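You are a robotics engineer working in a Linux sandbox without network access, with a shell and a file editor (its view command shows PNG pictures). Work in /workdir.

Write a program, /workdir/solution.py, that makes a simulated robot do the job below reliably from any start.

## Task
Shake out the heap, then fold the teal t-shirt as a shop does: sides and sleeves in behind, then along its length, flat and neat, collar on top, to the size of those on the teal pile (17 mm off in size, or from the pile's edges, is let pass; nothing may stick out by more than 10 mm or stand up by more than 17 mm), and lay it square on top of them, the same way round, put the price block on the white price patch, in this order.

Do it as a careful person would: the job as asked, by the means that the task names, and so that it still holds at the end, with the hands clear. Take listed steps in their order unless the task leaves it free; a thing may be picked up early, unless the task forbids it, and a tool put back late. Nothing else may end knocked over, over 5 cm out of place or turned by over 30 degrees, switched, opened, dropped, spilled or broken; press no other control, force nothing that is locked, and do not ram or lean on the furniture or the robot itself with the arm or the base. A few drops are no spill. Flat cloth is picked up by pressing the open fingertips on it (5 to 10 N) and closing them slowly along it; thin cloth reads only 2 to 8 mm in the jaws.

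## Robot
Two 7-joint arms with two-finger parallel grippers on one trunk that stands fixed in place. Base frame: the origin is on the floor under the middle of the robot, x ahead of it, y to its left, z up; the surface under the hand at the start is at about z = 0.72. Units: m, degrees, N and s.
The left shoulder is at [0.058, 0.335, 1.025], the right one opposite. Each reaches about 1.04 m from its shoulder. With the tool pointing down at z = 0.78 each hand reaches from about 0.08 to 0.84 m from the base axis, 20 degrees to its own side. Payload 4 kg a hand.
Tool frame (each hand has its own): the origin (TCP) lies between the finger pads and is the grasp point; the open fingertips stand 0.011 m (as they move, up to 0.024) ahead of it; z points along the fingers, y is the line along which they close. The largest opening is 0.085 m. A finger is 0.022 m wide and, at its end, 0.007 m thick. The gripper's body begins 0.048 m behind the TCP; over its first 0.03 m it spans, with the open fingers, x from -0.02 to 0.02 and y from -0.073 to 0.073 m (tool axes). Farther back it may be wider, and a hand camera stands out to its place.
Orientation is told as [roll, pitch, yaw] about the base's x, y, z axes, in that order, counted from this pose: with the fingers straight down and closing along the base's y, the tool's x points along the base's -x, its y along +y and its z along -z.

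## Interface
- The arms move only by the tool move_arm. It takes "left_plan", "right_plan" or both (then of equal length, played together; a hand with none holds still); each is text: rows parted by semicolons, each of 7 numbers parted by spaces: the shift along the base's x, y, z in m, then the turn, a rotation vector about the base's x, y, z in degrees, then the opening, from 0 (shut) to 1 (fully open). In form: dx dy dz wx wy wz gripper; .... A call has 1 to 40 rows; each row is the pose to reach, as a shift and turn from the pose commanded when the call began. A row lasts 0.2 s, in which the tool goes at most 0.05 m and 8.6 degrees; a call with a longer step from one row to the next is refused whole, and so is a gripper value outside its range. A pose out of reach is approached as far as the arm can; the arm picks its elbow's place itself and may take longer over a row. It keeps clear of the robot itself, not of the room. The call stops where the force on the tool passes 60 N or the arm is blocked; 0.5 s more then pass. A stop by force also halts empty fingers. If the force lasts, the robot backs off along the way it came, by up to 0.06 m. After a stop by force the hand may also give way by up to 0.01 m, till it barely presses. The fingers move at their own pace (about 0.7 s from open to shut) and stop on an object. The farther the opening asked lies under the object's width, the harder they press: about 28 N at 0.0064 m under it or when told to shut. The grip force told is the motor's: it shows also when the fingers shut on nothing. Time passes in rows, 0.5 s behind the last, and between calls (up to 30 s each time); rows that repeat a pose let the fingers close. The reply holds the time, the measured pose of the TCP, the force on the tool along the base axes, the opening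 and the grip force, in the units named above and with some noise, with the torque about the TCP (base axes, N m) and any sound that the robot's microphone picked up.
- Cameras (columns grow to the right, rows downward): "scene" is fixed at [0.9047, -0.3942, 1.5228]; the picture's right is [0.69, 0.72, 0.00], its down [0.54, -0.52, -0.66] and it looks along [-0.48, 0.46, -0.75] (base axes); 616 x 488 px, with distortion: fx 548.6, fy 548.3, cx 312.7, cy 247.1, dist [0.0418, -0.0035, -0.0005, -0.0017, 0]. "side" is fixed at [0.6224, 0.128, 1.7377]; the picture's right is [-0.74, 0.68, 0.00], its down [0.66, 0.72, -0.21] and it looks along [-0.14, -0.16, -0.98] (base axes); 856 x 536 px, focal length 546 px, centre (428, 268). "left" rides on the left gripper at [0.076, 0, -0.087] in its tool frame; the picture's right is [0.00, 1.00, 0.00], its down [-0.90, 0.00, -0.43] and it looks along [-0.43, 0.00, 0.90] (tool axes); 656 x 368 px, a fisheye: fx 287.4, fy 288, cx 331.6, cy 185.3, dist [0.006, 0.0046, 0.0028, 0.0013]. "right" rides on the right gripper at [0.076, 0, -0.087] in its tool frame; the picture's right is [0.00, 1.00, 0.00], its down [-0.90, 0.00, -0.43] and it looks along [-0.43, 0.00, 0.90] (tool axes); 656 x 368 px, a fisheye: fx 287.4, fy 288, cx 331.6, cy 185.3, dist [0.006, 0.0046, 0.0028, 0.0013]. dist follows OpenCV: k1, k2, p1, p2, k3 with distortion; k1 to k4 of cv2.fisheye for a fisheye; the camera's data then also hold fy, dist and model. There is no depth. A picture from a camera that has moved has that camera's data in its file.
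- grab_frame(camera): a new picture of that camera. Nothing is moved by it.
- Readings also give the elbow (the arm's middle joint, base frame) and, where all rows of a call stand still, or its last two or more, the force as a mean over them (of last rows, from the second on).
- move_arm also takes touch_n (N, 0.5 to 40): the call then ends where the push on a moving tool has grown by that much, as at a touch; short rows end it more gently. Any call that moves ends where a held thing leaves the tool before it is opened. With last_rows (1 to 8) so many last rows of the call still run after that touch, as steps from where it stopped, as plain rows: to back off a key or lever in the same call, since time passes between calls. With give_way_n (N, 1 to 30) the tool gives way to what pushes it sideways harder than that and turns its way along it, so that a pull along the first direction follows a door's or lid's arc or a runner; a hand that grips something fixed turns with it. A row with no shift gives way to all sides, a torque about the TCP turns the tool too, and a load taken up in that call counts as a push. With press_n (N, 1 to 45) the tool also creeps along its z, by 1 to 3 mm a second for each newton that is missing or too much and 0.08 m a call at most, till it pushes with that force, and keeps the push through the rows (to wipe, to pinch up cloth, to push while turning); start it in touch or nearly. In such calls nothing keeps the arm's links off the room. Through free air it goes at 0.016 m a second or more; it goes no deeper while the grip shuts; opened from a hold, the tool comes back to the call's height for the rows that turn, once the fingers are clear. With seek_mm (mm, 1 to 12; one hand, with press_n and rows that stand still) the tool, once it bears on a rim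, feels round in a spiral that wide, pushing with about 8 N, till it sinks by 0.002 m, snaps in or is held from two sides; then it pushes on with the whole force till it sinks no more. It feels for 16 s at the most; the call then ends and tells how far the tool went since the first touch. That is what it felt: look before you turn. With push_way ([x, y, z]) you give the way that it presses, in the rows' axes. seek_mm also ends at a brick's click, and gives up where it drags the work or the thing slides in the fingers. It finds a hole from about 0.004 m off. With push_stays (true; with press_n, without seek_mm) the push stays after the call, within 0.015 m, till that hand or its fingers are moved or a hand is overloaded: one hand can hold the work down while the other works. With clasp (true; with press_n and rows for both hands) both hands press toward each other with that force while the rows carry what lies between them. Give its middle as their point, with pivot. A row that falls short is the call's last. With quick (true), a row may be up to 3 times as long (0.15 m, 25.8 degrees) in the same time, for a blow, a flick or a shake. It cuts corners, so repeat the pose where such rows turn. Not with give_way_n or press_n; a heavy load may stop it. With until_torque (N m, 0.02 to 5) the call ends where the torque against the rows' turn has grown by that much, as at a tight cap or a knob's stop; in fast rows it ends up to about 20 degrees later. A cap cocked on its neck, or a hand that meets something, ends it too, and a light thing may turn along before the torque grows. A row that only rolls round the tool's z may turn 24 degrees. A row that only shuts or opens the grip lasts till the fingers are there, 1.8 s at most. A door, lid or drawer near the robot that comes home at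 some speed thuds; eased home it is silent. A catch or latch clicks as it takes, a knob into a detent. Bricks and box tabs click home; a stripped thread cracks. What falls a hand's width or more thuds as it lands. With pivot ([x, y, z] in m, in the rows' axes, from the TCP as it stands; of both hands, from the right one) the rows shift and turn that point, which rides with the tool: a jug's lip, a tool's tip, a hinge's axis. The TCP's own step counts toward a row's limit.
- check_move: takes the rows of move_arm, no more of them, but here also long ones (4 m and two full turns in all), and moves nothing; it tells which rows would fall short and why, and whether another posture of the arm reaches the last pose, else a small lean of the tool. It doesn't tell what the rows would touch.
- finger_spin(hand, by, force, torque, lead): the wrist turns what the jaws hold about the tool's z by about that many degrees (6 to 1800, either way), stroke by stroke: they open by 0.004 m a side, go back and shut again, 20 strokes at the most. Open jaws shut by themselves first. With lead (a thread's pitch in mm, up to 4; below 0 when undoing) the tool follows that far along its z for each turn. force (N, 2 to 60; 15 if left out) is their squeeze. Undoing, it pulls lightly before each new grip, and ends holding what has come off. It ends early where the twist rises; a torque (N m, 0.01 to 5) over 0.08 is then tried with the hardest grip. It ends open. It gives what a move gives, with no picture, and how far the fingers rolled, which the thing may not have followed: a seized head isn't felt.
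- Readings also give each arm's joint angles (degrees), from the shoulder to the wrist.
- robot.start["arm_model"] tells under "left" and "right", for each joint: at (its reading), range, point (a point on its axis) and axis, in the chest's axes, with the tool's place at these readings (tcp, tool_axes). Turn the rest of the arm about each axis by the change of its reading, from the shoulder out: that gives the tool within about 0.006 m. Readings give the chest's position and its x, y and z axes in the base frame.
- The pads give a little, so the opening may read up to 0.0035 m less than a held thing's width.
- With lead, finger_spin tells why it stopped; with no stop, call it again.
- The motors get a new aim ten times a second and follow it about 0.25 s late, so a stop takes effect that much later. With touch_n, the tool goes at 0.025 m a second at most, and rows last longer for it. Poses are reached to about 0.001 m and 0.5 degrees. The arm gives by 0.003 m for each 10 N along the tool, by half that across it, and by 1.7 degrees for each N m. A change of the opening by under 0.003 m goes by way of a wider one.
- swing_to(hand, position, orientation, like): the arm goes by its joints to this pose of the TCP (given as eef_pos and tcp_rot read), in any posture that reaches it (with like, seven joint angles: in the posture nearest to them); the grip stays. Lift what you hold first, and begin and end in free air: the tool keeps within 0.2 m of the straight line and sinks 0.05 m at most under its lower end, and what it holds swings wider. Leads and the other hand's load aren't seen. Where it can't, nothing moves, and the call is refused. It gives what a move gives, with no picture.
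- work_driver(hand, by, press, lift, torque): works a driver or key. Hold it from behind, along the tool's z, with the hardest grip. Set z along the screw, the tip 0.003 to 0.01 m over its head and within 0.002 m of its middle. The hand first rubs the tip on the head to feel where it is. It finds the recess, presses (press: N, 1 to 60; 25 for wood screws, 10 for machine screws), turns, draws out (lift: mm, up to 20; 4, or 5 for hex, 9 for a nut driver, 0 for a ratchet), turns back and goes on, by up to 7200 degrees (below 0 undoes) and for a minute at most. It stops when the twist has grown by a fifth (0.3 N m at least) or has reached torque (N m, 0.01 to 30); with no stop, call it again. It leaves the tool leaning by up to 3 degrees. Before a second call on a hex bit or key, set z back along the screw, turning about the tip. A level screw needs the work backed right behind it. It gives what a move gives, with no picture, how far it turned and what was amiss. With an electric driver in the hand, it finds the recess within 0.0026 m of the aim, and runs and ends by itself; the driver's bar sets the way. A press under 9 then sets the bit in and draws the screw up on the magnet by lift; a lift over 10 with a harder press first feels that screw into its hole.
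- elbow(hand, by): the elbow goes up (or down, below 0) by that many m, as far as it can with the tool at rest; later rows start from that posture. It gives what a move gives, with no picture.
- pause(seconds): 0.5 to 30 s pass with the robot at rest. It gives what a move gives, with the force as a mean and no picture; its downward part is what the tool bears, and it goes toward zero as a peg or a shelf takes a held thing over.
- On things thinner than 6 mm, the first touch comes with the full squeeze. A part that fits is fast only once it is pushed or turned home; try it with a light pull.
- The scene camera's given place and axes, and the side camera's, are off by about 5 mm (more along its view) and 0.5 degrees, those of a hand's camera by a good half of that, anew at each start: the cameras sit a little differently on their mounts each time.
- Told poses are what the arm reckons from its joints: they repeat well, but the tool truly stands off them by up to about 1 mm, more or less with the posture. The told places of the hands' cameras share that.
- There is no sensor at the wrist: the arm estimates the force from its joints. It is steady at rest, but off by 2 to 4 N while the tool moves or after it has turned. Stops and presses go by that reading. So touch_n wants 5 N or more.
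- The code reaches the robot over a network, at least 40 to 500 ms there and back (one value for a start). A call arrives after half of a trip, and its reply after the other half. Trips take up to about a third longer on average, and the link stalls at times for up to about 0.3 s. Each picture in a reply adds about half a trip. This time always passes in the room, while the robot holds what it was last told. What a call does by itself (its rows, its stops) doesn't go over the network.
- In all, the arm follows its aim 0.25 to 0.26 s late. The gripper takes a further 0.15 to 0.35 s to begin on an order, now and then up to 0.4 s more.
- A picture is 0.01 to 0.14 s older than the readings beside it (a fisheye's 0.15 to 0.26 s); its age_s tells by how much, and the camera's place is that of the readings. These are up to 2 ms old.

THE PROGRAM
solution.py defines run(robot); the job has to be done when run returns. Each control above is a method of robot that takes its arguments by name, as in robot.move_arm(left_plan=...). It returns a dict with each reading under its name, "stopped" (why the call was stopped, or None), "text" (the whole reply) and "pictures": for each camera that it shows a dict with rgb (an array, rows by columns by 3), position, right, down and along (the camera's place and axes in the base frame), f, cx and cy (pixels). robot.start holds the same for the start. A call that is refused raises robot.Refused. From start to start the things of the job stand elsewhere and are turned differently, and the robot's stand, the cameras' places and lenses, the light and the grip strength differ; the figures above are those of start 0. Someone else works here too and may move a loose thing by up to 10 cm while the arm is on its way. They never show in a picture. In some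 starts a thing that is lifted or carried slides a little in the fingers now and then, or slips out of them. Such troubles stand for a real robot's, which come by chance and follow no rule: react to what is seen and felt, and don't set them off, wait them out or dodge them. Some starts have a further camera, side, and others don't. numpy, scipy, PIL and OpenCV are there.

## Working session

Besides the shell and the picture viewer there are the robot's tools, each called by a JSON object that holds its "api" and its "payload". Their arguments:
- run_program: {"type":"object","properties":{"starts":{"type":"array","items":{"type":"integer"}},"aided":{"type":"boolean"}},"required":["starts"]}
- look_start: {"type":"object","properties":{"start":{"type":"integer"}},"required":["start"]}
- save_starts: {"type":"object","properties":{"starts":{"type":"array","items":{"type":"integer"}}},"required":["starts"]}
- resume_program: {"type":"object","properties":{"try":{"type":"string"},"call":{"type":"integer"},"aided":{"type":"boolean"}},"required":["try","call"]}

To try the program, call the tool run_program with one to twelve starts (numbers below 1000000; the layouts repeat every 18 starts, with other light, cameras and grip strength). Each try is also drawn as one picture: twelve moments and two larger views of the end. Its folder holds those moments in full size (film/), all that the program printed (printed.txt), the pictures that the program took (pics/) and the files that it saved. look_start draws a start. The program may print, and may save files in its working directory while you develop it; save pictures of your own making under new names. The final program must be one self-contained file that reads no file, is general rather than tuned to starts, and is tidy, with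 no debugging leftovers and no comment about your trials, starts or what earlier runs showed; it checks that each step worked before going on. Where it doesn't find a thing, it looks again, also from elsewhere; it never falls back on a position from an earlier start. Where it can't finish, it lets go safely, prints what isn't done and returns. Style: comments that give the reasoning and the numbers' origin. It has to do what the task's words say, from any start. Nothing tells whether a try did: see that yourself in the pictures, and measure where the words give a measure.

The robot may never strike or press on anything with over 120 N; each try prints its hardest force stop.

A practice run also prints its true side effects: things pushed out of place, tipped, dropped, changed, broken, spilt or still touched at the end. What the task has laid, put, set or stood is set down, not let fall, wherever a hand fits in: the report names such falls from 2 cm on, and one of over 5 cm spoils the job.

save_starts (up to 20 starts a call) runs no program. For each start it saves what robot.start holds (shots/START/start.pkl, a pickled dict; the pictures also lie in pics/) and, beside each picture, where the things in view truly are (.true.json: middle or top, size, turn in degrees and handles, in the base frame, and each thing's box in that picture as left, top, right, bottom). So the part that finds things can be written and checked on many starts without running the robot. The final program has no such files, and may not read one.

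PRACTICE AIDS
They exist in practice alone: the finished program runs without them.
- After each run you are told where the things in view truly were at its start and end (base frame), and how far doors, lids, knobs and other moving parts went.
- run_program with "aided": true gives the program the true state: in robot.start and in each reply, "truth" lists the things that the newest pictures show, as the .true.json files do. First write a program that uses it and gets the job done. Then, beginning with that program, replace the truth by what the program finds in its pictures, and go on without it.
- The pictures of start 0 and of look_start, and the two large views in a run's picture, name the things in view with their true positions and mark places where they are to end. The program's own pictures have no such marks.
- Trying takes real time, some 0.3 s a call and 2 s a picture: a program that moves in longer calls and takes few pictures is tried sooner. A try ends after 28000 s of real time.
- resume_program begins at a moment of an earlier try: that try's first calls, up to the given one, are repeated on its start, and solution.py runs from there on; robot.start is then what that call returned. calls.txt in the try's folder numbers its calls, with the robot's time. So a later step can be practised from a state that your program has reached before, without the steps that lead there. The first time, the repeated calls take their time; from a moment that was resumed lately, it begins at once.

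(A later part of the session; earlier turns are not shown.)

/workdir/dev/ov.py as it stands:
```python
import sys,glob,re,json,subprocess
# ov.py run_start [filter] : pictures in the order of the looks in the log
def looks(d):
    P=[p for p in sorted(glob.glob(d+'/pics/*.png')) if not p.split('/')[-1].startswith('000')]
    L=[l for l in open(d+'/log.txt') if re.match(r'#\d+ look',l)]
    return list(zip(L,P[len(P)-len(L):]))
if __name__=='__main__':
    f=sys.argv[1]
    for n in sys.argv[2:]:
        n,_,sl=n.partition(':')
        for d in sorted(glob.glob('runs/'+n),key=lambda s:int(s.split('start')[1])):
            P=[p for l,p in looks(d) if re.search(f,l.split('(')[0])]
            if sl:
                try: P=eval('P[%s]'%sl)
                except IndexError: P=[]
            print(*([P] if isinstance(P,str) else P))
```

```bash
cd /workdir && sed -n 720,1294p solution.py
```

```text
def spread_by_shoulders(arms, cloth, shirt):
    """Shakes the shirt by its shoulders and draws it from the table's near edge over the table, collar first."""
    # The pinches sit just inside the shoulder seams, and the hands toe in to keep the wrists apart.
    grips = [cloth.inside(xy, 0.016) for xy in shirt.world([(0.358, 0.125), (0.358, -0.125)])]
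    axes = [turned(h, above(xy, 0), shirt.angle + toe) for h, xy, toe in zip(HANDS, grips, (-8, 21))]
    pinch(arms, dict(zip(HANDS, zip(grips, axes))), 0.35)
    # Each hand gives back 6 mm of the cloth that its pinch has gathered.
    half = np.linalg.norm(grips[0] - grips[1]) / 2 - 0.006

    def at(x, height, lean=30):
        return both([(x, MIDDLE[1] + half), (x, MIDDLE[1] - half)], height, (lean, lean))

    arms.move(at(0.80, 0.25), at(0.68, 0.44))
    shake(arms, np.array([-0.08, 0, 0.02]))
    # The lower half sinks in front of the table, whose edge then combs it flat; at x = 0.89 the hem is just on it.
    arms.move(at(0.43, 0.42, 15), at(0.43, 0.24, 15), at(0.55, 0.14, 20), at(0.70, 0.06, 50), at(0.88, 0.045, 55),
              at(0.89, 0.012, 50))
    arms.check_hold(*HANDS)
    unpinch(arms, HANDS, 0.55)


def lay_in_middle(arms, hand):
    """Lifts the shirt clear by one hand and trails it onto the free middle of the table."""
    arms.move({hand: reach(hand, above(arms.tips(hand), 0.43), lean=35)},
              {hand: reach(hand, above((0.70, MIDDLE[1]), 0.55), lean=35)})
    arms.move(*({hand: reach(hand, above((x, MIDDLE[1]), height), lean=30)}
                for x, height in ((0.66, 0.3), (0.76, 0.12), (0.84, 0.03))))
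    arms.move({hand: arms.shifted(hand, opening=0.8)}, {hand: arms.shifted(hand, 0.15 * UP, 0.8)})


def fetch(arms, place):
    """Brings the shirt to the middle from a place whose height has to be felt, such as the pile or its board."""
    hand = "left" if place[1] > 0 else "right"
    axes = reach(hand, above(place, 0), lean=20, azimuth=0)[1]
    arms.move({hand: tips_at(above(place, 0.2), axes, 0.42), OTHER[hand]: aside_pose(OTHER[hand])},
              {hand: tips_at(above(place, 0.08), axes, 0.42)})
    arms.move({hand: tips_at(above(place, -0.003), axes, 0.42)}, speed=0.02, touch_n=6)
    arms.move({hand: arms.shifted(hand, opening=0.2)}, {hand: arms.shifted(hand, opening=0.0)},
              {hand: arms.shifted(hand, 0.03 * UP, 0.0)})
    arms.check_hold(hand)
    lay_in_middle(arms, hand)


def lies_open(cloth):
    """Whether the body lies flat and straight, print up: to within 20 mm 0.315 m wide, and 0.43 m from end to end.

    The sleeves, a fifth of the shirt's 0.15 square m, may lie behind already. The shoulders are laid down along y,
    so a body that does not run along x is sheared.
    """
    if cloth.print_share < 0.75 or cloth.area < 0.115:
        return False
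    try:
        body, length = cloth.body()
        widths, armpits = cloth.widths(body, (0.04, 0.1, 0.16)), cloth.edges(body, 0.26)
    except Setback:
        return False
    return (abs(body.angle) < 5 and 0.405 < length < 0.455 and np.all(widths > (0.293, 0.293, 0.286))
            and widths.max() < 0.335 and np.abs(armpits).min() > 0.148)


def free_tip(cloth, pile, wishes, held):
    """The corner of the outline to lift the shirt by; None if no corner lies on the free part of the table.

    Corners near the wished places come first, and those that were just held, and so lie crumpled, come last.
    A corner is told by the share of cloth round it: a half at a straight edge, a quarter at a right angle.
    """
    def near(place, distance):
        return np.linalg.norm(cloth.rim - place, axis=1) < distance

    x, y = cloth.rim.T
    free = (x > 0.505) & (x < 1.0) & (y < 0.43) & (pile.frame.local(cloth.rim)[:, 1] > pile.size[1] / 2 + 0.055)
    fresh = free & ~np.any([near(place, 0.08) for place in held], 0)
    cover = at_places(blur(cloth.mask, 25), cloth.rim)
    choices = [(fresh & near(wish, radius), limit) for wish in wishes for radius, limit in ((0.04, 0.37), (0.1, 0.3))]
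    for stretch, limit in choices + [(fresh, 0.35), (free, 0.45)]:
        best = np.where(stretch, cover, 1).argmin()
        if stretch[best] and cover[best] < limit:
            return cloth.inside(cloth.rim[best], 0.008)
    return None


def up_the_sleeve(cloth, shirt, corner):
    """Moves a pinch at a sleeve's tip 25 mm toward the shoulder; any other stays where it is.

    From the very tip, the other sleeve is about as far as the opposite corner of the hem, and either may hang
    lowest. From there, the hem's corner is 20 mm farther.
    """
    mirror = (1, np.sign(shirt.local(corner)[1]))
    tip, head = shirt.world([SLEEVE_TIP * mirror, SLEEVE_HEAD * mirror])
    if cloth.area < HEAP_AREA or np.linalg.norm(corner - tip) > 0.05:
        return corner
    return cloth.inside(corner + 0.025 * unit(head - tip), 0.012)


def shake_out(arms, pile):
    """Works on the shirt till it lies open, print up and collar away; returns how it lies."""
    span = 0.0
    while True:
        cloth = see_shirt(arms, pile)
        if cloth and lies_open(cloth):
            return cloth
        arms.check_time()
        if not cloth:
            if not Packet(arms, pile).present:
                raise Setback("the shirt is not to be seen")
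            pile.clear(arms)
            continue
        shirt, fit = fit_shirt(cloth.mask)
        known = fit > 0.74 and cloth.area > HEAP_AREA
        front, collar_away = known and cloth.faces_up(shirt), -20 < shirt.angle < 40
        # Only a shirt that has hung by nearly its whole diagonal is sure to be free of tangles.
        if front and collar_away and span > 0.44:
            spread_by_shoulders(arms, cloth, shirt)
            span = 0.0
            continue
        # Hung by a sleeve, the shirt comes down collar away, and front up if that sleeve then lies on the left.
        tips = np.array([SLEEVE_TIP, SLEEVE_TIP * (1, -1), HEM_CORNER]) * (1, 1 if front else -1)
        tip = free_tip(cloth, pile, shirt.world(tips) if known else [], diagonal(span) if span else [])
        if tip is None:
            fetch(arms, cloth.inside(MIDDLE, 0.015))
            span = 0.0
        else:
            # With the collar away, the jaws close along the sleeve and gather that much of it by themselves.
            span = spread_by_tips(arms, tip if collar_away else up_the_sleeve(cloth, shirt, tip))


# ---------------------------------------------------------------------------------------------------- Sides in

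# The sides are pinched so far from the hem: at the shoulder and just over the hem.
STATIONS = (0.35, 0.045)
# There the strip is made narrower than the pile by this much, since the shoulders spread when laid on the lower half.
NARROWER = np.array([0.018, 0.001])


def tuck(arms, side, shoulder, hem):
    """Folds one side (1 is the left) in behind, along the line through a place at the shoulder and one at the hem."""
    angle = bearing(shoulder - hem)
    outward = heading(angle + 90 * side)

    def at(out, height, opening=0.0, **pace):
        # Once lifted, each hand pulls by 5 mm, lest the line sag and the fold come out hollow.
        taut = 0.005 * heading(angle) * (height > 0)
        # The right hand works under the left arm; for the left side it leans more to pass beneath it.
        lean = 40 if side > 0 else 30
        return {"left": reach("left", above(shoulder + out * outward + taut, height), opening, 30, angle - 8),
                "right": reach("right", above(hem + out * outward - taut, height), opening, lean, angle + 12), **pace}

    arms.move({**at(0, 0.2, 0.42), "right": tips_at(above((hem[0], 0), 0.18), tool(5, 25), 0.42)})
    grips = {h: (place, at(0, 0)[h][1]) for h, place in zip(HANDS, (shoulder, hem))}
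    pinch(arms, grips, dwell=3)
    # A pleat of the front alone reads 2 mm; the back has to come along.
    thin = {h: grips[h] for h in HANDS if arms.width(h) < 0.0025}
    if thin:
        unpinch(arms, thin, 0.42)
        pinch(arms, thin, 0.5, dwell=5)
    # The line goes in as far as it goes up, so the rest lies still. At 0.165 m the sleeve hangs free; any higher
    # than the strip is wide, the other side's fold would be lifted and unroll.
    arms.move(at(-0.03, 0.06), at(-0.107, 0.145), at(-0.173, 0.165))
    arms.move(at(-0.155, 0.132), at(-0.07, 0.055), at(-0.015, 0.03), at(-0.002, 0.012), speed=0.15)
    arms.check_hold(*HANDS)
    # The fingers open only a little and leave outward, which draws the pleat flat.
    arms.move(at(0.002, 0.012, 0.25), at(0.007, 0.012, 0.25, rows=3), at(0.035, 0.014, 0.25, rows=3),
              at(0.035, 0.1, 0.25),
              {**at(0, 0.2, 1.0), "right": tips_at(above((hem[0], -0.05), 0.2), tool(5, 25), 1.0)})


def see_front(arms, pile, hands=HANDS):
    cloth = see_shirt(arms, pile, hands)
    if not cloth or cloth.print_share < 0.6:
        raise Setback("the shirt no longer lies print up")
    return cloth


def fold_sides(arms, cloth, pile):
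    """Tucks in the left side, then the right one, whose line is measured off from the first fold.

    A fold rolls out beyond its pinches as their pleats open: the first by 10 mm, the second, which draws the
    first one back a little, by 5 mm net.
    """
    body, _ = cloth.body()
    widths = pile.size[1] - NARROWER
    tuck(arms, 1, *body.world(np.transpose([STATIONS, widths / 2 - 0.010])))
    cloth = see_front(arms, pile)
    body = cloth.behind_collar(Frame(cloth.print_place, body.angle), SHIRT_LENGTH)
    first = np.array([cloth.edges(body, ahead)[0] for ahead in STATIONS])
    if np.abs(first - widths / 2).max() > 0.025:
        raise Setback("the left side has not gone in")
    tuck(arms, -1, *body.world(np.transpose([STATIONS, first - widths + 0.005])))


def see_strip(arms, pile):
    """The shirt with both sides in. The camera that measures the pile is asked first, so that its errors cancel."""
    strip = see_front(arms, pile, ("right", "left"))
    body, length = strip.body()
    excess = strip.widths(body, np.arange(0.04, 0.37, 0.02)) - pile.size[1] + NARROWER.mean()
    if length < 0.40 or np.abs(excess).max() > 0.03:
        raise Setback("the sides are not folded in evenly")
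    return strip


# ---------------------------------------------------------------------------------------------------- Onto the pile


def stereo_pair(arms, place):
    """Two pictures of a place from above, 0.1 m apart, taken well clear of the shelf that begins at y = -0.4."""
    return [look_down(arms, "right", [place[0] - 0.11, max(place[1], -0.27) + aside, 1.03]) for aside in (0.06, -0.04)]


class Pile:
    """The pile of folded shirts: its frame (from its middle toward the collar), its size and its top."""

    def __init__(self, arms):
        # A guess at the height serves to find the pile; the true one is then felt.
        self.top = TABLE + 0.05
        self.locate(arms)
        arms.move({"right": tips_at([*self.frame.world((-0.04, 0)), self.top + 0.03], tool(0, 15), 0.3)})
        arms.move({"right": arms.shifted("right", -0.06 * UP)}, speed=0.015, touch_n=6)
        if not arms.last["stopped"]:
            raise Setback("the pile is not to be felt where it is seen")
        self.top = arms.tips("right")[2]
        arms.move({"right": arms.shifted("right", 0.1 * UP)})

    def locate(self, arms):
        """Finds the pile from afar and measures it from near, 15 mm under its top, where its round edges are widest."""
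        for place in ([0.60, -0.21, 1.08], [0.66, -0.05, 1.1], [0.55, -0.3, 1.14]):
            found = pile_outline([look_down(arms, "right", place)], self.top - 0.015)
            found = found and pile_outline(stereo_pair(arms, found[0].origin), self.top - 0.015)
            if found:
                self.frame, self.size = found
                return
        raise Setback("the pile is not to be seen")

    def clear(self, arms):
        """Takes the shirt off the pile again; lifted by its neck, it falls open."""
        fetch(arms, self.frame.world((self.size[0] / 2 - 0.03, 0)))
        self.locate(arms)

    def hides(self, picture, z):
        """The part of the map at a height that the pile, with 12 mm to spare, covers in a picture."""
        corners = self.frame.world((self.size / 2 + 0.012) * [(1, 1), (1, -1), (-1, -1), (-1, 1)])
        eye = np.asarray(picture["position"])
        shadow = eye[:2] + (corners - eye[:2]) * (eye[2] - z) / (eye[2] - self.top)
        return hull(np.vstack([corners, shadow]))


# At the cross fold the fingertips are only 90 mm apart, so the hands lean away from each other like a V.
# Over the pile the left one, which reaches across, leans more.
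PINCH_LEANS, CARRY_LEANS = (26, 14), (42, 16)


def abreast(frame, half, leans, ahead, z, pitch, opening=0.0):
    """Poses for both hands side by side on a line across a frame; the jaws close, and the hands pitch, along it."""
    poses = {}
    for hand, lean in zip(HANDS, leans):
        point = np.append(frame.world((ahead, SIDE[hand] * half)), z)
        choices = [tips_at(point, tool(frame.angle + 90, -SIDE[hand] * (lean + more), -min(pitch + more, 75)), opening)
                   for more in range(30)]
        poses[hand] = min(choices, key=lambda pose: max(wrist_distance(hand, pose), REACH))
        if wrist_distance(hand, poses[hand]) > REACH + 0.02:
            raise Setback("a place is out of the %s arm's reach" % hand)
    return poses


def cross_line(strip, pile):
    """The frame of the cross fold, square to the half that stays on top, and how far to its sides to pinch.

    That half is 9 mm longer than the pile, about half of what the collar's tips stand over the neck.
    The pinches sit 40 mm inside the edges, in the middle of the sides that lie underneath.
    """
    body, _ = strip.body()
    stations = np.linspace(0.18, 0.36, 10)
    slope, offset = np.polyfit(stations, [strip.edges(body, x).mean() for x in stations], 1)
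    fold = strip.behind_collar(Frame(body.world((0, offset)), body.angle + np.degrees(slope)), pile.size[0] + 0.009)
    half = np.ptp(strip.edges(fold, 0)) / 2 - 0.04
    return fold, half


def pinch_across(arms, pile):
    """Pinches the strip at its cross fold, through all four layers, which read over 4.2 mm; returns that line."""
    for _ in range(3):
        fold, half = cross_line(see_strip(arms, pile), pile)
        grips = abreast(fold, half, PINCH_LEANS, 0, TABLE, 0)
        arms.move({"right": rest_pose("right")}, abreast(fold, half + 0.06, PINCH_LEANS, -0.06, TABLE + 0.2, 0, 0.65))
        pinch(arms, {h: (fold.world((0, SIDE[h] * half)), grips[h][1]) for h in HANDS}, 0.65, dwell=4)
        if min(arms.width(h) for h in HANDS) > 0.0042:
            return fold, half
        unpinch(arms, HANDS, 0.65)
    raise Setback("the pinch does not take the sides that lie underneath")


def fold_onto_pile(arms, fold, half, pile):
    """Lifts the strip by its cross fold till both halves hang back to back, and trails them onto the pile."""
    # The fold rises toward the collar, so the upper half is peeled off the table and its sleeves are not dragged out.
    peel = ((0.02, 0.05, 5), (0.1, 0.10, 30), (0.2, 0.17, 45), (0.22, 0.24, 55), (0.2, 0.31, 55))
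    arms.move(*(abreast(fold, half, PINCH_LEANS, x, TABLE + z, pitch) for x, z, pitch in peel), speed=0.15)
    arms.check_hold(*HANDS)
    # The cloth falls a degree to the left of the hands' way, and the fold bulges by 3 mm.
    near = Frame(pile.frame.world((0.003 - pile.size[0] / 2, 0)), pile.frame.angle - 1)

    def at(ahead, height, pitch, opening=0.0, **pace):
        return {**abreast(near, half, CARRY_LEANS, ahead, pile.top + height, pitch, opening), **pace}

    # The collar comes to rest over the pile's far edge; then the fold sinks at 45 degrees to the near edge.
    length = pile.size[0]
    arms.move(at(length, length + 0.033, 68), at(length, length + 0.018, 68, rows=3))
    arms.check_hold(*HANDS)
    arms.move(at(length - 0.007, length - 0.032, 64), at(0.13, 0.10, 48), at(0.04, 0.035, 45), at(0.014, 0.008, 45),
              speed=0.15)
    # The jaws rise as they open, so that the lower finger spares the pile, and slide out backward.
    arms.move(at(0.011, 0.013, 45, 0.3, rows=2), at(0.008, 0.016, 45, 0.3, rows=2), at(-0.03, 0.018, 45, 0.3, rows=4),
              at(-0.045, 0.12, 45, 0.3), {"left": reach("left", [0.62, 0.05, 0.97], 1.0, 50)})
    arms.swing("left", rest_pose("left"))


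class Packet:
    """The folded shirt on the pile, as a new pair of pictures shows it; all places are in the pile's frame."""

    def __init__(self, arms, pile):
        pictures = stereo_pair(arms, pile.frame.origin)
        x, y = pile.size / 2
        grid = pile.frame.world(np.moveaxis(np.mgrid[-x:x:CELL, -y:y:CELL], 0, -1))
        # The outline is taken at half the packet's thickness. The pile's round edges look 2 mm smaller than they are.
        views = [sample(p, level(MAP, pile.top + 0.012)) for p in pictures]
        parts = [teal_parts(view) for view in views]
        if not all(parts):
            raise Setback("the pile is not to be seen")
        masks = [max(part, key=lambda mask: at_places(mask * 1.0, grid).sum()) for part in parts]
        cloth = Cloth(views[0], masks[0] & masks[1])
        self.rim, self.half = pile.frame.local(cloth.rim), pile.size / 2 + 0.002
        self.overhang = np.array([self.rim.max(0), -self.rim.min(0)]) - self.half
        # Heights count only away from the edges and the neck, whose steps look different in the two pictures.
        heights = relief(pictures, grid, pile.top + np.arange(-0.01, 0.07, 0.001))
        heights, places = ndimage.median_filter(heights[::3, ::3], 7), pile.frame.local(grid[::3, ::3])
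        inner = np.all(np.abs(places) < self.half - 0.025, -1) & (places[..., 0] < 0.065)
        self.places, self.heights = places[inner], heights[inner] - pile.top
        # The pile bears the same print, so only the height tells the shirt from it.
        self.present = np.percentile(self.heights, 70) > 0.01
        self.covers = cloth.print_share > 0.75 and np.percentile(self.heights, 3) > 0.007

    def flares(self):
        """Where to push on each side that reaches over 7 mm past the pile, as (place along the pile, side)."""
        found = []
        for side in (1, -1):
            out = side * self.rim[:, 1] - self.half[1]
            if out.max() > 0.007:
                found += [(ahead, side) for ahead in (-0.08, -0.03, 0.02, 0.07)
                          if np.any(out[np.abs(self.rim[:, 0] - ahead) < 0.025] > 0.004)]
        return found

    def humps(self):
        """Places, 35 mm apart at least, that stand over the top's usual level by half of the 17 mm let pass."""
        found = []
        for i in np.argsort(-self.heights)[:np.sum(self.heights > np.median(self.heights) + 0.008)]:
            if all(np.linalg.norm(self.places[i] - place) > 0.035 for place in found):
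                found.append(self.places[i])
        return found

    def fault(self):
        """What is amiss by the task's measures, which the pictures tell to about 2 mm; None if nothing is."""
        if not self.covers:
            return "the shirt does not cover the pile with its front"
        if self.overhang.max() > 0.012 or self.overhang.sum(0).max() > 0.017:
            return "the shirt reaches %.0f mm past the pile" % (1000 * self.overhang.max())
        if np.ptp(np.percentile(self.heights, (50, 97))) > 0.015:
            return "a part of the shirt stands up"
        return None


def nudge(arms, pile, flares, depth):
    """Pushes the packet's sides back to a depth within the pile's edges, with the fingertips 6 mm over the pile."""
    path = ((0.033, 0.07, 1), (0.033, 0.006, 2), (0.033, 0.006, 1), (-depth, 0.006, 4), (-depth, 0.006, 2),
            (0.03, 0.006, 2), (0.03, 0.07, 1))

    def point(ahead, side, out, height):
        return np.append(pile.frame.world((ahead, side * (pile.size[1] / 2 + out))), pile.top + height)

    steps = []
    for ahead, side in flares:
        # On the right the hand banks over the pile, away from the shelf.
        axes = reach("right", point(ahead, side, 0.04, 0), 0.0, 15, pile.frame.angle, 8 if side > 0 else -36)[1]
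        steps += [{"right": tips_at(point(ahead, side, out, height), axes), "rows": rows} for out, height, rows in path]
    arms.move(*steps)


def pat(arms, pile, places):
    """Presses the air out of the packet at these places; 5 mm is about what its eight layers take when squeezed."""
    steps = []
    for place in map(pile.frame.world, places):
        axes = reach("right", [*place, pile.top], 0.15, 15, pile.frame.angle, -10)[1]
        steps += [{"right": tips_at([*place, pile.top + z], axes, 0.15)} for z in (0.06, 0.02, 0.005, 0.005, 0.06)]
    arms.move(*steps)


def finish(arms, pile):
    """Squares the packet up and pats it flat, looking it over each time; returns what is still amiss, or None."""
    packet = Packet(arms, pile)
    places = [(s * x, s * 0.055) for s in (1, -1) for x in (-0.08, -0.025, 0.025, 0.075)] + [(-0.02, 0), (0.04, 0)]
    # A side that springs back is pushed a little deeper each time.
    for depth in (0.002, 0.004, 0.006, 0.008):
        if not packet.covers or not (places or packet.flares()):
            break
        nudge(arms, pile, packet.flares(), depth)
        pat(arms, pile, places)
        packet = Packet(arms, pile)
        places = packet.humps()
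    return packet.fault()


# ---------------------------------------------------------------------------------------------------- The price block

# Places for the block: the corner that the spread shirt never covers, and a spot that both hands reach.
PARKING, HANDOVER = Frame((0.55, 0.37), 90), Frame((0.58, 0.03), 90)


def search(arms, finder, views):
    """Looks for a thing from one (hand, place) after another."""
    for hand, place in views:
        frame = finder(look_down(arms, hand, place))
        if frame:
            return frame
    return None


def find_block(arms, near=None):
    """The hand on the block's side, and the block's frame as that hand sees it from close by and right above."""
    views = [("left", [0.57, 0.25, 1.1]), ("right", [0.57, -0.15, 1.1]), ("left", [0.48, 0.33, 1.0]),
             ("right", [0.5, 0.0, 1.0]), ("right", [0.52, -0.22, 0.95]), ("left", [0.68, 0.2, 1.05])]
    for _ in range(6):
        if near is None:
            block = search(arms, block_in, views)
        else:
            hand = "left" if near[1] > MIDDLE[1] else "right"
            block = search(arms, block_in, [(hand, [near[0] - 0.05, np.clip(near[1], -0.3, 0.34), 0.92])])
            if block and np.linalg.norm(block.origin - near) < 0.03:
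                return hand, block
        near = block.origin if block else None
    raise Setback("the price block is not to be seen")


def move_block(arms, hand, block, goal, floors=(0.0, 0.0)):
    """Carries the block from one floor's height to another's and sets it down by touch, its long side along the goal.

    The left hand takes it by its width, the right one by its length: so their cameras keep off the wall and shelf.
    """
    turn, lean, width = (-90, -10, BLOCK_SIZE[1]) if hand == "left" else (0, 15, BLOCK_SIZE[0])
    wide = (width + 0.03) / FULL_OPENING

    def at(frame, height, opening=0.0, **pace):
        axes = tool(wrap(frame.angle + 90, 180) + turn, lean)
        return {hand: (above(frame.origin, BLOCK_HEIGHT + height), axes, opening), **pace}

    def check_grip():
        if abs(arms.width(hand) - width) > 0.006:
            raise Setback("the price block is not in the %s hand" % hand)

    # Over the table the block rides so low that a slip does no harm. Just short of the board, 0.17 m from the patch,
    # it rises enough to clear the board's edge even if it has slid down to the very fingertips.
    low, high = floors[0] + 0.009, floors[1] + 0.025
    way = [at(block, low), at(goal, low)]
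    if floors[1] > floors[0]:
        gap = block.origin - goal.origin
        brink = Frame(goal.origin + gap * min(1, 0.17 / np.linalg.norm(gap)), goal.angle)
        way[1:] = [at(brink, low), at(brink, high, rows=3), at(goal, high), at(goal, floors[1] + 0.012)]
    # The last 25 mm go by touch, in case the block no longer stands where it was seen.
    arms.move(at(block, 0.09, wide), at(block, floors[0] + 0.025, wide))
    arms.move(at(block, floors[0], wide), touch_n=8)
    try:
        if not arms.last["stopped"]:
            arms.move(at(block, floors[0]))
        check_grip()
        arms.move(*way, speed=0.15)
        check_grip()
        arms.move(at(goal, floors[1] - 0.004), speed=0.012, touch_n=6)
    except Setback as reason:
        print("Setback:", reason)
    arms.move({hand: arms.shifted(hand, opening=wide)}, {hand: arms.shifted(hand, 0.12 * UP, wide)})


def park_block(arms, picture):
    """Moves the block aside if the picture shows it where the shirt will be spread; tells whether it did."""
    block = white_label(picture, TABLE + BLOCK_HEIGHT, BLOCK_SIZE)
    if not block or block.origin[1] < MIDDLE[1] or (block.origin[1] > 0.32 and block.origin[0] < 0.63):
        return False
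    move_block(arms, *find_block(arms, block.origin), PARKING)
    return True


def place_block(arms, pile):
    """Moves the block on, by whichever hand reaches it, till it is seen square in the middle of the patch."""
    # The patch is looked for on the board in front of the pile; the board is 0.23 m wide.
    x, y = pile.frame.world((-0.17, 0))
    views = [("right", [x - 0.04, max(y, -0.27) + aside, z]) for aside, z in ((0.02, 0.98), (0.1, 1.0), (0.0, 1.1))]
    near, patch = None, None
    for _ in range(8):
        hand, block = find_block(arms, near)
        goal, floors = HANDOVER, (0.0, 0.0)
        if hand == "right":
            # The block may hide part of the patch; then the sight of it from a moment ago holds.
            goal = patch = search(arms, patch_in, views) or patch
            if not patch:
                raise Setback("the price patch is not to be seen")
            if np.linalg.norm(block.origin - patch.origin) < 0.01 and abs(wrap(block.angle - patch.angle, 180)) < 15:
                return
            floors = (BOARD_HEIGHT if pile.frame.local(block.origin)[1] < 0.11 else 0.0, BOARD_HEIGHT)
        move_block(arms, hand, block, goal, floors)
        near = goal.origin
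    raise Setback("the price block does not come to stand on its patch")


# ---------------------------------------------------------------------------------------------------- The job


def let_go(arms):
    """After a setback the hands rise and part; the higher one that still holds the shirt lays it down in the middle."""
    holders = [h for h in HANDS if arms.holds(h)]
    keeper = max(holders, key=lambda h: arms.tips(h)[2], default=None)
    opening = {h: 0.0 if h == keeper else 0.6 for h in HANDS}
    apart = {h: np.array([0.68, 0.05 + 0.18 * SIDE[h], 1.05]) for h in HANDS}
    # They first get clear of the table and of each other, and only then turn.
    rise = {h: np.clip(apart[h] - arms.tips(h), (0, -0.12, 0), (0, 0.12, 0.15)) for h in HANDS}
    arms.move({h: arms.shifted(h, 0.01 * UP, opening[h]) for h in HANDS},
              {h: arms.shifted(h, rise[h], opening[h]) for h in HANDS},
              {h: reach(h, apart[h], opening[h], 40) for h in HANDS})
    withdraw(arms)
    if keeper:
        arms.move({OTHER[keeper]: aside_pose(OTHER[keeper])})
        lay_in_middle(arms, keeper)


def persist(arms, step, tries):
    """Runs a step, and anew after each setback, with the hands made free first."""
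    for attempt in range(tries):
        try:
            if attempt:
                let_go(arms)
            return step()
        except (Setback, arms.robot.Refused) as reason:
            print("Setback:", reason)
    raise GiveUp("it has failed %d times" % tries)


def stack_shirt(arms, pile):
    """Spreads, folds and stacks the shirt, and anew while it turns out badly and time is left."""
    while True:
        fold_sides(arms, shake_out(arms, pile), pile)
        # The pile may have been moved in the meantime.
        pile.locate(arms)
        fold_onto_pile(arms, *pinch_across(arms, pile), pile)
        fault = finish(arms, pile)
        if not fault:
            return
        if arms.last["t"] > LAST_REDO:
            print("Not done well:", fault)
            return
        print("Folding anew:", fault)
        pile.clear(arms)


def run(robot):
    arms = Arms(robot)
    undone = "the shirt is not folded onto the pile, and the price block is not on its patch"
    try:
        persist(arms, lambda: withdraw(arms), 3)
        pile = persist(arms, lambda: Pile(arms), 3)
        persist(arms, lambda: stack_shirt(arms, pile), 20)
        undone = "the price block is not on its patch"
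        persist(arms, lambda: place_block(arms, pile), 3)
        undone = "the hands are not back at rest"
        persist(arms, lambda: arms.move({h: rest_pose(h) for h in HANDS}), 3)
    except GiveUp as reason:
        print("Not done: %s (%s)" % (undone, reason))
        with contextlib.suppress(Setback, robot.Refused):
            let_go(arms)
```

```bash
cd /workdir && cp solution.py final_045.py && python3 -m pyflakes solution.py 2>&1 | head; timeout 300 python3 dev/mock.py 3 /workdir/dev/patch.py 2>&1 | tail -15
```

```text
python3.13: No module named pyflakes
call 94 ['pinch_across:1005', 'pinch:247'] rows 16 {'arms': 0.032} {'left': [-2, 67, -15, 53, -15, 58, -87], 'right': [20, 73, -15, 38, -3, 57, 71]}
call 95 ['stack_shirt:1269', 'fold_onto_pile:1016'] rows 16 {'arms': 0.019} {'left': [-9, 51, -30, 61, -10, 18, -68], 'right': [30, 58, 8, 40, 2, 24, 70]}
call 96 ['stack_shirt:1269', 'fold_onto_pile:1026'] rows 11 {'arms': 0.029, 'post': 0.025} {'left': [17, 65, -36, 51, -7, -3, -65], 'right': [-31, 49, -43, 89, 11, -13, 108]}
call 97 ['stack_shirt:1269', 'fold_onto_pile:1028'] rows 13 {'post': 0.026} {'left': [18, 68, -36, 88, -7, -25, -80], 'right': [-32, 53, -33, 121, 8, -27, 108]}
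call 108 ['finish:1123', 'nudge:1103'] rows 40 {'post': 0.022} {'right': [23, 75, 35, 39, 5, 60, -11]}
call 109 ['finish:1123', 'nudge:1103'] rows 8 {'post': 0.026} {'right': [21, 70, 35, 38, 5, 64, -7]}
mock ok, t 257.5999999999999 calls 155 3:1.0/1.0 12:1.0/0.3 15:1.0/1.0 18:0.4/1.0 19:0.0/1.0 21:0.0/0.8 31:0.0/0.0 35:0.5/0.5 36:1.0/1.0 39:0.4/1.0 40:0.0/1.0 42:0.0/0.8 52:0.0/0.0 56:0.5/0.5 57:1.0/1.0 60:0.0/0.0 64:0.6/0.6 65:1.0/1.0 68:0.4/0.4 69:0.0/0.0 72:1.0/1.0 76:0.4/0.4 77:0.0/0.0 80:1.0/1.0 93:0.7/0.7 94:0.0/0.0 98:1.0/0.3 100:1.0/1.0 106:1.0/0.0 110:1.0/0.1 112:1.0/1.0 118:1.0/0.1 119:1.0/1.0 131:0.7/1.0 133:0.0/1.0 136:0.7/1.0 137:1.0/1.0 143:1.0/0.9 145:1.0/0.0 148:1.0/0.9 149:1.0/1.0
```

{"api": "run_program", "payload": {"starts": [3602,3605,3607,3608,3611,3612,3614,3616,3600,3601,3603,3610]}}

```text
start 3602: the program ran to its end; ended at 430 s after 169 calls; force stops 0; side effects: none; picture: runs/045_start3602/film.png
truly, at the start (base frame, m): teal t-shirt middle [0.742, 0.123, 0.755], its own corners (two of the hem, then the upper outer ends) [[0.735, 0.08, 0.721], [0.715, 0.13, 0.722], [0.733, 0.239, 0.721], [0.8, 0.084, 0.721]], the middle of its top edge [0.743, 0.153, 0.777], 18% lying open; price block middle [0.573, 0.375, 0.735], turned -108.0 degrees; white price patch top [0.582, -0.236, 0.729], turned -85.0 degrees
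truly, at the end (base frame, m): teal t-shirt middle [0.753, -0.223, 0.782], its own corners (two of the hem, then the upper outer ends) [[0.833, -0.157, 0.776], [0.835, -0.289, 0.778], [0.796, -0.18, 0.789], [0.812, -0.256, 0.778]], the middle of its top edge [0.862, -0.202, 0.772], 29% lying open; price block middle [0.582, -0.232, 0.744], turned -85.0 degrees; white price patch top [0.582, -0.236, 0.729], turned -85.0 degrees; folded teal t-shirt middle [0.765, -0.224, 0.76], turned -84.0 degrees; market board middle [0.717, -0.225, 0.724], turned -85.0 degrees; folded teal t-shirt middle [0.765, -0.218, 0.739], turned -87.0 degrees

start 3605: the program ran to its end; ended at 378 s after 153 calls; force stops 0; side effects: none; picture: runs/045_start3605/film.png
truly, at the start (base frame, m): teal t-shirt middle [0.742, 0.123, 0.755], its own corners (two of the hem, then the upper outer ends) [[0.735, 0.08, 0.721], [0.715, 0.13, 0.722], [0.733, 0.239, 0.721], [0.8, 0.084, 0.721]], the middle of its top edge [0.743, 0.153, 0.777], 18% lying open; price block middle [0.546, 0.362, 0.735], turned -73.0 degrees; white price patch top [0.568, -0.249, 0.729], turned -89.0 degrees; market board middle [0.703, -0.247, 0.724], turned -89.0 degrees; folded teal t-shirt middle [0.751, -0.249, 0.76], turned -88.0 degrees; folded teal t-shirt middle [0.75, -0.245, 0.739], turned -90.0 degrees
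truly, at the end (base frame, m): teal t-shirt middle [0.736, -0.252, 0.782], its own corners (two of the hem, then the upper outer ends) [[0.813, -0.217, 0.785], [0.819, -0.304, 0.775], [0.795, -0.221, 0.783], [0.792, -0.29, 0.782]], the middle of its top edge [0.852, -0.233, 0.772], 29% lying open; price block middle [0.569, -0.25, 0.744], turned -90.0 degrees; white price patch top [0.568, -0.249, 0.729], turned -89.0 degrees; folded teal t-shirt middle [0.751, -0.249, 0.76], turned -88.0 degrees; folded teal t-shirt middle [0.75, -0.245, 0.739], turned -90.0 degrees; market board middle [0.703, -0.247, 0.724], turned -89.0 degrees

start 3607: the program ran to its end; ended at 455 s after 186 calls; force stops 0; side effects: none; picture: runs/045_start3607/film.png
truly, at the start (base frame, m): teal t-shirt middle [0.742, 0.123, 0.755], its own corners (two of the hem, then the upper outer ends) [[0.735, 0.08, 0.721], [0.715, 0.13, 0.722], [0.733, 0.239, 0.721], [0.8, 0.084, 0.721]], the middle of its top edge [0.743, 0.153, 0.777], 18% lying open; price block middle [0.576, 0.358, 0.735], turned -62.0 degrees; white price patch top [0.571, -0.224, 0.729], turned -95.0 degrees
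truly, at the end (base frame, m): teal t-shirt middle [0.738, -0.245, 0.782], its own corners (two of the hem, then the upper outer ends) [[0.823, -0.207, 0.774], [0.814, -0.288, 0.776], [0.798, -0.196, 0.793], [0.781, -0.296, 0.782]], the middle of its top edge [0.854, -0.255, 0.772], 28% lying open; price block middle [0.57, -0.224, 0.744], turned -95.0 degrees; white price patch top [0.571, -0.224, 0.729], turned -95.0 degrees; folded teal t-shirt middle [0.752, -0.244, 0.76], turned -94.0 degrees; folded teal t-shirt middle [0.751, -0.245, 0.739], turned -97.0 degrees; market board middle [0.705, -0.237, 0.724], turned -95.0 degrees

start 3608: the program ran to its end; ended at 360 s after 145 calls; force stops 0; side effects: none; picture: runs/045_start3608/film.png
truly, at the start (base frame, m): teal t-shirt middle [0.742, 0.15, 0.755], its own corners (two of the hem, then the upper outer ends) [[0.749, 0.193, 0.721], [0.769, 0.143, 0.722], [0.752, 0.034, 0.721], [0.684, 0.189, 0.721]], the middle of its top edge [0.741, 0.12, 0.777], 18% lying open; price block middle [0.535, 0.355, 0.735], turned -96.0 degrees; white price patch top [0.597, -0.228, 0.729], turned -94.0 degrees
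truly, at the end (base frame, m): teal t-shirt middle [0.773, -0.237, 0.781], its own corners (two of the hem, then the upper outer ends) [[0.867, -0.206, 0.779], [0.844, -0.272, 0.78], [0.821, -0.184, 0.787], [0.821, -0.275, 0.782]], the middle of its top edge [0.888, -0.23, 0.772], 29% lying open; price block middle [0.598, -0.224, 0.744], turned -94.0 degrees; white price patch top [0.597, -0.228, 0.729], turned -94.0 degrees; folded teal t-shirt middle [0.78, -0.243, 0.76], turned -92.0 degrees; market board middle [0.732, -0.237, 0.724], turned -94.0 degrees; folded teal t-shirt middle [0.778, -0.242, 0.739], turned -95.0 degrees

start 3611: the program ran to its end; ended at 670 s after 242 calls; force stops 0; side effects: none; picture: runs/045_start3611/film.png
truly, at the start (base frame, m): teal t-shirt middle [0.742, 0.15, 0.755], its own corners (two of the hem, then the upper outer ends) [[0.749, 0.193, 0.721], [0.769, 0.143, 0.722], [0.752, 0.034, 0.721], [0.684, 0.189, 0.721]], the middle of its top edge [0.741, 0.12, 0.777], 18% lying open; price block middle [0.58, 0.37, 0.735], turned -100.0 degrees; white price patch top [0.59, -0.242, 0.729], turned -88.0 degrees
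truly, at the end (base frame, m): teal t-shirt middle [0.763, -0.239, 0.782], its own corners (two of the hem, then the upper outer ends) [[0.844, -0.2, 0.774], [0.846, -0.285, 0.775], [0.806, -0.189, 0.791], [0.83, -0.261, 0.783]], the middle of its top edge [0.88, -0.236, 0.775], 29% lying open; price block middle [0.59, -0.243, 0.744], turned -88.0 degrees; white price patch top [0.59, -0.242, 0.729], turned -88.0 degrees; bottle of white paint middle [0.837, -0.48, 1.179], turned -99.0 degrees; folded teal t-shirt middle [0.773, -0.239, 0.76], turned -87.0 degrees; market board middle [0.725, -0.238, 0.724], turned -88.0 degrees; folded teal t-shirt middle [0.773, -0.235, 0.739], turned -90.0 degrees
Setback: a move was stopped in row 20 (left hand): the held thing left the tool; the commanded pose is now the measured one

start 3612: the program ran to its end; ended at 418 s after 167 calls; force stops 0; side effects: none; picture: runs/045_start3612/film.png
truly, at the start (base frame, m): teal t-shirt middle [0.742, 0.124, 0.755], its own corners (two of the hem, then the upper outer ends) [[0.735, 0.08, 0.721], [0.715, 0.13, 0.722], [0.732, 0.24, 0.721], [0.8, 0.084, 0.721]], the middle of its top edge [0.743, 0.153, 0.777], 18% lying open; price block middle [0.568, 0.395, 0.735], turned -64.0 degrees; white price patch top [0.571, -0.236, 0.729], turned -90.0 degrees; market board middle [0.706, -0.235, 0.724], turned -90.0 degrees
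truly, at the end (base frame, m): teal t-shirt middle [0.745, -0.233, 0.782], its own corners (two of the hem, then the upper outer ends) [[0.823, -0.17, 0.777], [0.831, -0.268, 0.773], [0.804, -0.186, 0.79], [0.787, -0.26, 0.776]], the middle of its top edge [0.859, -0.211, 0.772], 29% lying open; price block middle [0.571, -0.233, 0.744], turned -89.0 degrees; white price patch top [0.571, -0.236, 0.729], turned -90.0 degrees; folded teal t-shirt middle [0.753, -0.238, 0.76], turned -88.0 degrees; folded teal t-shirt middle [0.752, -0.234, 0.739], turned -91.0 degrees; market board middle [0.706, -0.235, 0.724], turned -90.0 degrees

start 3614: the program ran to its end; ended at 553 s after 209 calls; force stops 0; side effects: none; picture: runs/045_start3614/film.png
truly, at the start (base frame, m): teal t-shirt middle [0.742, 0.123, 0.755], its own corners (two of the hem, then the upper outer ends) [[0.735, 0.08, 0.721], [0.715, 0.13, 0.722], [0.733, 0.239, 0.721], [0.8, 0.084, 0.721]], the middle of its top edge [0.743, 0.153, 0.777], 18% lying open; price block middle [0.532, 0.344, 0.735], turned -81.0 degrees; white price patch top [0.599, -0.257, 0.729], turned -89.0 degrees
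truly, at the end (base frame, m): teal t-shirt middle [0.77, -0.258, 0.782], its own corners (two of the hem, then the upper outer ends) [[0.847, -0.215, 0.789], [0.871, -0.31, 0.772], [0.822, -0.2, 0.794], [0.815, -0.295, 0.78]], the middle of its top edge [0.883, -0.249, 0.772], 28% lying open; price block middle [0.599, -0.257, 0.744], turned -90.0 degrees; white price patch top [0.599, -0.257, 0.729], turned -89.0 degrees; bottle of white paint middle [0.837, -0.48, 1.179], turned -99.0 degrees; folded teal t-shirt middle [0.781, -0.258, 0.76], turned -88.0 degrees; market board middle [0.734, -0.256, 0.724], turned -89.0 degrees; folded teal t-shirt middle [0.78, -0.254, 0.739], turned -91.0 degrees

start 3616: the program ran to its end; ended at 370 s after 156 calls; force stops 0; side effects: none; picture: runs/045_start3616/film.png
truly, at the start (base frame, m): teal t-shirt middle [0.742, 0.123, 0.755], its own corners (two of the hem, then the upper outer ends) [[0.735, 0.08, 0.721], [0.715, 0.13, 0.722], [0.733, 0.239, 0.721], [0.8, 0.084, 0.721]], the middle of its top edge [0.743, 0.153, 0.777], 18% lying open; price block middle [0.558, 0.383, 0.735], turned -85.0 degrees; white price patch top [0.589, -0.218, 0.729], turned -93.0 degrees; market board middle [0.724, -0.226, 0.724], turned -93.0 degrees
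truly, at the end (base frame, m): teal t-shirt middle [0.767, -0.229, 0.781], its own corners (two of the hem, then the upper outer ends) [[0.851, -0.211, 0.78], [0.846, -0.282, 0.779], [0.826, -0.188, 0.787], [0.818, -0.27, 0.786]], the middle of its top edge [0.881, -0.241, 0.774], 28% lying open; price block middle [0.588, -0.218, 0.744], turned -93.0 degrees; white price patch top [0.589, -0.218, 0.729], turned -93.0 degrees; folded teal t-shirt middle [0.771, -0.227, 0.76], turned -92.0 degrees; market board middle [0.724, -0.226, 0.724], turned -93.0 degrees; folded teal t-shirt middle [0.77, -0.231, 0.739], turned -95.0 degrees

start 3600: the program ran to its end; ended at 568 s after 251 calls; force stops 0; side effects: none; picture: runs/045_start3600/film.png
truly, at the start (base frame, m): teal t-shirt middle [0.745, 0.146, 0.752], its own corners (two of the hem, then the upper outer ends) [[0.666, 0.142, 0.721], [0.738, 0.151, 0.721], [0.794, 0.048, 0.721], [0.69, 0.223, 0.721]], the middle of its top edge [0.829, 0.124, 0.725], 20% lying open; price block middle [0.563, 0.337, 0.735], turned -105.0 degrees; white price patch top [0.568, -0.25, 0.729], turned -90.0 degrees
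truly, at the end (base frame, m): teal t-shirt middle [0.742, -0.252, 0.782], its own corners (two of the hem, then the upper outer ends) [[0.821, -0.215, 0.776], [0.83, -0.297, 0.777], [0.795, -0.197, 0.787], [0.778, -0.281, 0.783]], the middle of its top edge [0.854, -0.245, 0.772], 28% lying open; price block middle [0.568, -0.248, 0.744], turned -90.0 degrees; white price patch top [0.568, -0.25, 0.729], turned -90.0 degrees; folded teal t-shirt middle [0.751, -0.254, 0.76], turned -89.0 degrees; folded teal t-shirt middle [0.749, -0.251, 0.739], turned -92.0 degrees; market board middle [0.703, -0.251, 0.724], turned -90.0 degrees

start 3601: the program ran to its end; ended at 411 s after 170 calls; force stops 0; side effects: none; picture: runs/045_start3601/film.png
truly, at the start (base frame, m): teal t-shirt middle [0.742, 0.123, 0.755], its own corners (two of the hem, then the upper outer ends) [[0.735, 0.08, 0.721], [0.715, 0.13, 0.722], [0.733, 0.239, 0.721], [0.8, 0.084, 0.721]], the middle of its top edge [0.743, 0.153, 0.777], 18% lying open; price block middle [0.568, 0.35, 0.735], turned -78.0 degrees; white price patch top [0.571, -0.207, 0.729], turned -96.0 degrees
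truly, at the end (base frame, m): teal t-shirt middle [0.742, -0.221, 0.783], its own corners (two of the hem, then the upper outer ends) [[0.829, -0.173, 0.778], [0.824, -0.286, 0.772], [0.784, -0.162, 0.788], [0.789, -0.224, 0.78]], the middle of its top edge [0.855, -0.234, 0.772], 28% lying open; price block middle [0.571, -0.203, 0.744], turned -96.0 degrees; white price patch top [0.571, -0.207, 0.729], turned -96.0 degrees; folded teal t-shirt middle [0.753, -0.229, 0.76], turned -95.0 degrees; folded teal t-shirt middle [0.751, -0.231, 0.739], turned -98.0 degrees; market board middle [0.706, -0.221, 0.724], turned -96.0 degrees

start 3603: the program ran to its end; ended at 1328 s after 561 calls; force stops 0; side effects: none; picture: runs/045_start3603/film.png
truly, at the start (base frame, m): teal t-shirt middle [0.745, 0.146, 0.752], its own corners (two of the hem, then the upper outer ends) [[0.666, 0.141, 0.721], [0.738, 0.151, 0.721], [0.794, 0.048, 0.721], [0.69, 0.223, 0.721]], the middle of its top edge [0.829, 0.124, 0.725], 20% lying open; price block middle [0.546, 0.348, 0.735], turned -123.0 degrees; white price patch top [0.595, -0.251, 0.729], turned -90.0 degrees; market board middle [0.73, -0.251, 0.724], turned -90.0 degrees; folded teal t-shirt middle [0.778, -0.254, 0.76], turned -89.0 degrees; folded teal t-shirt middle [0.776, -0.25, 0.739], turned -91.0 degrees
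truly, at the end (base frame, m): teal t-shirt middle [0.769, -0.252, 0.782], its own corners (two of the hem, then the upper outer ends) [[0.849, -0.224, 0.781], [0.86, -0.295, 0.78], [0.824, -0.219, 0.789], [0.834, -0.287, 0.781]], the middle of its top edge [0.884, -0.253, 0.772], 29% lying open; price block middle [0.594, -0.251, 0.744], turned -90.0 degrees; white price patch top [0.595, -0.251, 0.729], turned -90.0 degrees; bottle of white paint middle [0.837, -0.48, 1.179], turned -99.0 degrees; folded teal t-shirt middle [0.778, -0.253, 0.76], turned -88.0 degrees; market board middle [0.73, -0.251, 0.724], turned -90.0 degrees; folded teal t-shirt middle [0.776, -0.25, 0.739], turned -91.0 degrees
Folding anew: the shirt reaches 13 mm past the pile
Folding anew: the shirt reaches 18 mm past the pile

start 3610: the program ran to its end; ended at 425 s after 179 calls; force stops 0; side effects: none; picture: runs/045_start3610/film.png
truly, at the start (base frame, m): teal t-shirt middle [0.742, 0.123, 0.755], its own corners (two of the hem, then the upper outer ends) [[0.735, 0.08, 0.721], [0.715, 0.13, 0.722], [0.733, 0.239, 0.721], [0.8, 0.084, 0.721]], the middle of its top edge [0.743, 0.153, 0.777], 18% lying open; price block middle [0.579, 0.379, 0.735], turned -62.0 degrees; white price patch top [0.598, -0.244, 0.729], turned -85.0 degrees; market board middle [0.732, -0.232, 0.724], turned -85.0 degrees; folded teal t-shirt middle [0.78, -0.231, 0.76], turned -84.0 degrees; folded teal t-shirt middle [0.78, -0.224, 0.739], turned -86.0 degrees
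truly, at the end (base frame, m): teal t-shirt middle [0.776, -0.23, 0.782], its own corners (two of the hem, then the upper outer ends) [[0.859, -0.186, 0.78], [0.865, -0.258, 0.778], [0.816, -0.176, 0.789], [0.84, -0.247, 0.778]], the middle of its top edge [0.886, -0.21, 0.772], 28% lying open; price block middle [0.598, -0.241, 0.744], turned -85.0 degrees; white price patch top [0.598, -0.244, 0.729], turned -85.0 degrees; bottle of white paint middle [0.837, -0.48, 1.179], turned -99.0 degrees; folded teal t-shirt middle [0.78, -0.231, 0.76], turned -84.0 degrees; market board middle [0.732, -0.232, 0.724], turned -85.0 degrees; folded teal t-shirt middle [0.78, -0.224, 0.739], turned -86.0 degrees
Setback: the price block is not in the right hand
```

```bash
cd /workdir && cat dev/pm.py && ls runs/045_start3602 runs/045_start3602/film && ls runs/045_start3602/pics | tail -30 && tail -45 runs/045_start3602/calls.txt | cut -c1-220
```

```text
import sys,glob,re,json; sys.path.insert(0,'/workdir/dev')
from cam import load
from ov import looks
exec(open('/workdir/src/a_motion.py').read()+open('/workdir/src/b_see.py').read())
# pm.py run... : the last stereo pair of each run in the pile's frame, with the pile's true outline (red) and 17 mm round it
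o=[]
for a in sys.argv[1:]:
  a,_,k=a.partition(':')
  for d in sorted(glob.glob('runs/'+a+('' if 'start' in a else '*')),key=lambda s:int(s.split('start')[1])):
    log=open(d+'/log.txt').read()
    if 'fold_onto_pile' not in log and '/pat' not in log and ' pat' not in log: continue
    P=[p for l,p in looks(d) if 'finish' in l or 'meas' in l]; P=P[:2] if k=='f' else P[:len(P)+2*int(k or 0)][-2:]; pics=[load(p) for p in P]
    if len(P)<2: continue
    m=re.findall(r'pile \[ *([-\d.]+) +([-\d.]+) *\] ([-\d.]+)',log)[-1]; fr=Frame((float(m[0]),float(m[1])),float(m[2]))
    z=0.771+0.010; g=fr.world(np.moveaxis(np.mgrid[-145:145,-130:130]*0.001,0,-1))
    V=[sample(p,level(MAP,z)) for p in pics]; M=[max(teal_parts(v),key=lambda m:at_places(m*1.0,g).sum()) for v in V]; c=Cloth(V[0],M[0]&M[1]); rim=fr.local(c.rim)
    top=re.findall(r"'top', ([\d.]+)",log)
    print(d[5:],'ends',(np.array([rim[:,0].min(),rim[:,0].max()])*1000).round(),'edges',[(c.edges(fr,x)*1000).round().astype(int).tolist() for x in (-0.08,-0.03,0.03,0.06,0.085)],'W',round(np.ptp(rim[:,1])*1000),'print',(fr.local(c.print_place)*1000).round() if c.print_share else '','top',top[-1:] )
    im=np.mean([sample(p,level(g,z+0.008)) for p in pics[:1]],0); im[:,:130]=sample(pics[1],level(g,z+0.008))[:,:130]; im=np.clip(im*150/np.median(im[...,1]),0,255).astype(np.uint8)[::-1,::-1,::-1].copy()
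    cv2.rectangle(im,(130-94,145-114),(130+94,145+114),(0,0,255),1)
    H=relief(pics,g,np.arange(0.75,0.83,0.001))[::-1,::-1]-0.771; h=cv2.applyColorMap(np.clip((H+0.005)/0.055*255,0,255).astype(np.uint8),cv2.COLORMAP_TURBO); h[at_places(c.mask*1.0,g)[::-1,::-1]<0.5]=0
    im=cv2.resize(im,None,fx=1.25,fy=1.25,interpolation=cv2.INTER_CUBIC); h=cv2.resize(h,(150,167)); h=np.pad(h,((0,im.shape[0]-167),(0,0),(0,0))); cv2.putText(h,d[5:].replace('start',''),(2,200),0,0.55,(255,255,255)); o.append(np.hstack([im,h]))
n=min(4,len(o)); o+=[o[0]*0]*(-len(o)%n)
cv2.imwrite('/workdir/pics/m.png',np.vstack([np.hstack(o[i:i+n]) for i in range(0,len(o),n)]))
runs/045_start3602:
calls.txt
film
film.png
pics
printed.txt
solution.py

runs/045_start3602/film:
00_0s.png
01_23s.png
02_48s.png
03_69s.png
04_98s.png
05_118s.png
06_157s.png
07_190s.png
08_247s.png
09_303s.png
10_376s.png
11_430s.png
134_right.json
134_right.png
142_right.json
142_right.png
145_right.json
145_right.png
154_right.json
154_right.png
157_right.json
157_right.png
161_right.json
161_right.png
165_right.json
165_right.png
169_right.json
169_right.png
172_right.json
172_right.png
175_left.json
175_left.png
179_left.json
179_left.png
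189_right.json
189_right.png
192_right.json
192_right.png
202_right.json
202_right.png
205_right.json
205_right.png
125 351.9 s move_arm
126 353.9 s move_arm
127 355.2 s pause
128 355.5 s grab_frame
129 357.0 s move_arm
130 358.2 s pause
131 358.5 s grab_frame
132 363.7 s move_arm
133 366.2 s move_arm
134 367.5 s pause
135 367.8 s grab_frame
136 369.4 s move_arm
137 370.6 s pause
138 370.9 s grab_frame
139 374.2 s move_arm
140 375.5 s pause
141 375.8 s grab_frame
142 378.6 s move_arm
143 379.9 s pause
144 380.1 s grab_frame
145 384.4 s move_arm
146 386.2 s move_arm
147 387.8 s move_arm
148 391.9 s move_arm
149 394.1 s move_arm
150 397.0 s move_arm
151 400.2 s move_arm
152 401.5 s pause
153 401.8 s grab_frame
154 404.8 s move_arm
155 406.1 s pause
156 406.4 s grab_frame
157 409.7 s move_arm
158 411.4 s move_arm
159 413.1 s move_arm
160 416.9 s move_arm
161 419.2 s move_arm
162 421.5 s move_arm
163 422.7 s move_arm
164 424.0 s pause
165 424.2 s grab_frame
166 426.1 s move_arm
167 427.3 s pause
168 427.6 s grab_frame
169 429.5 s move_arm
```

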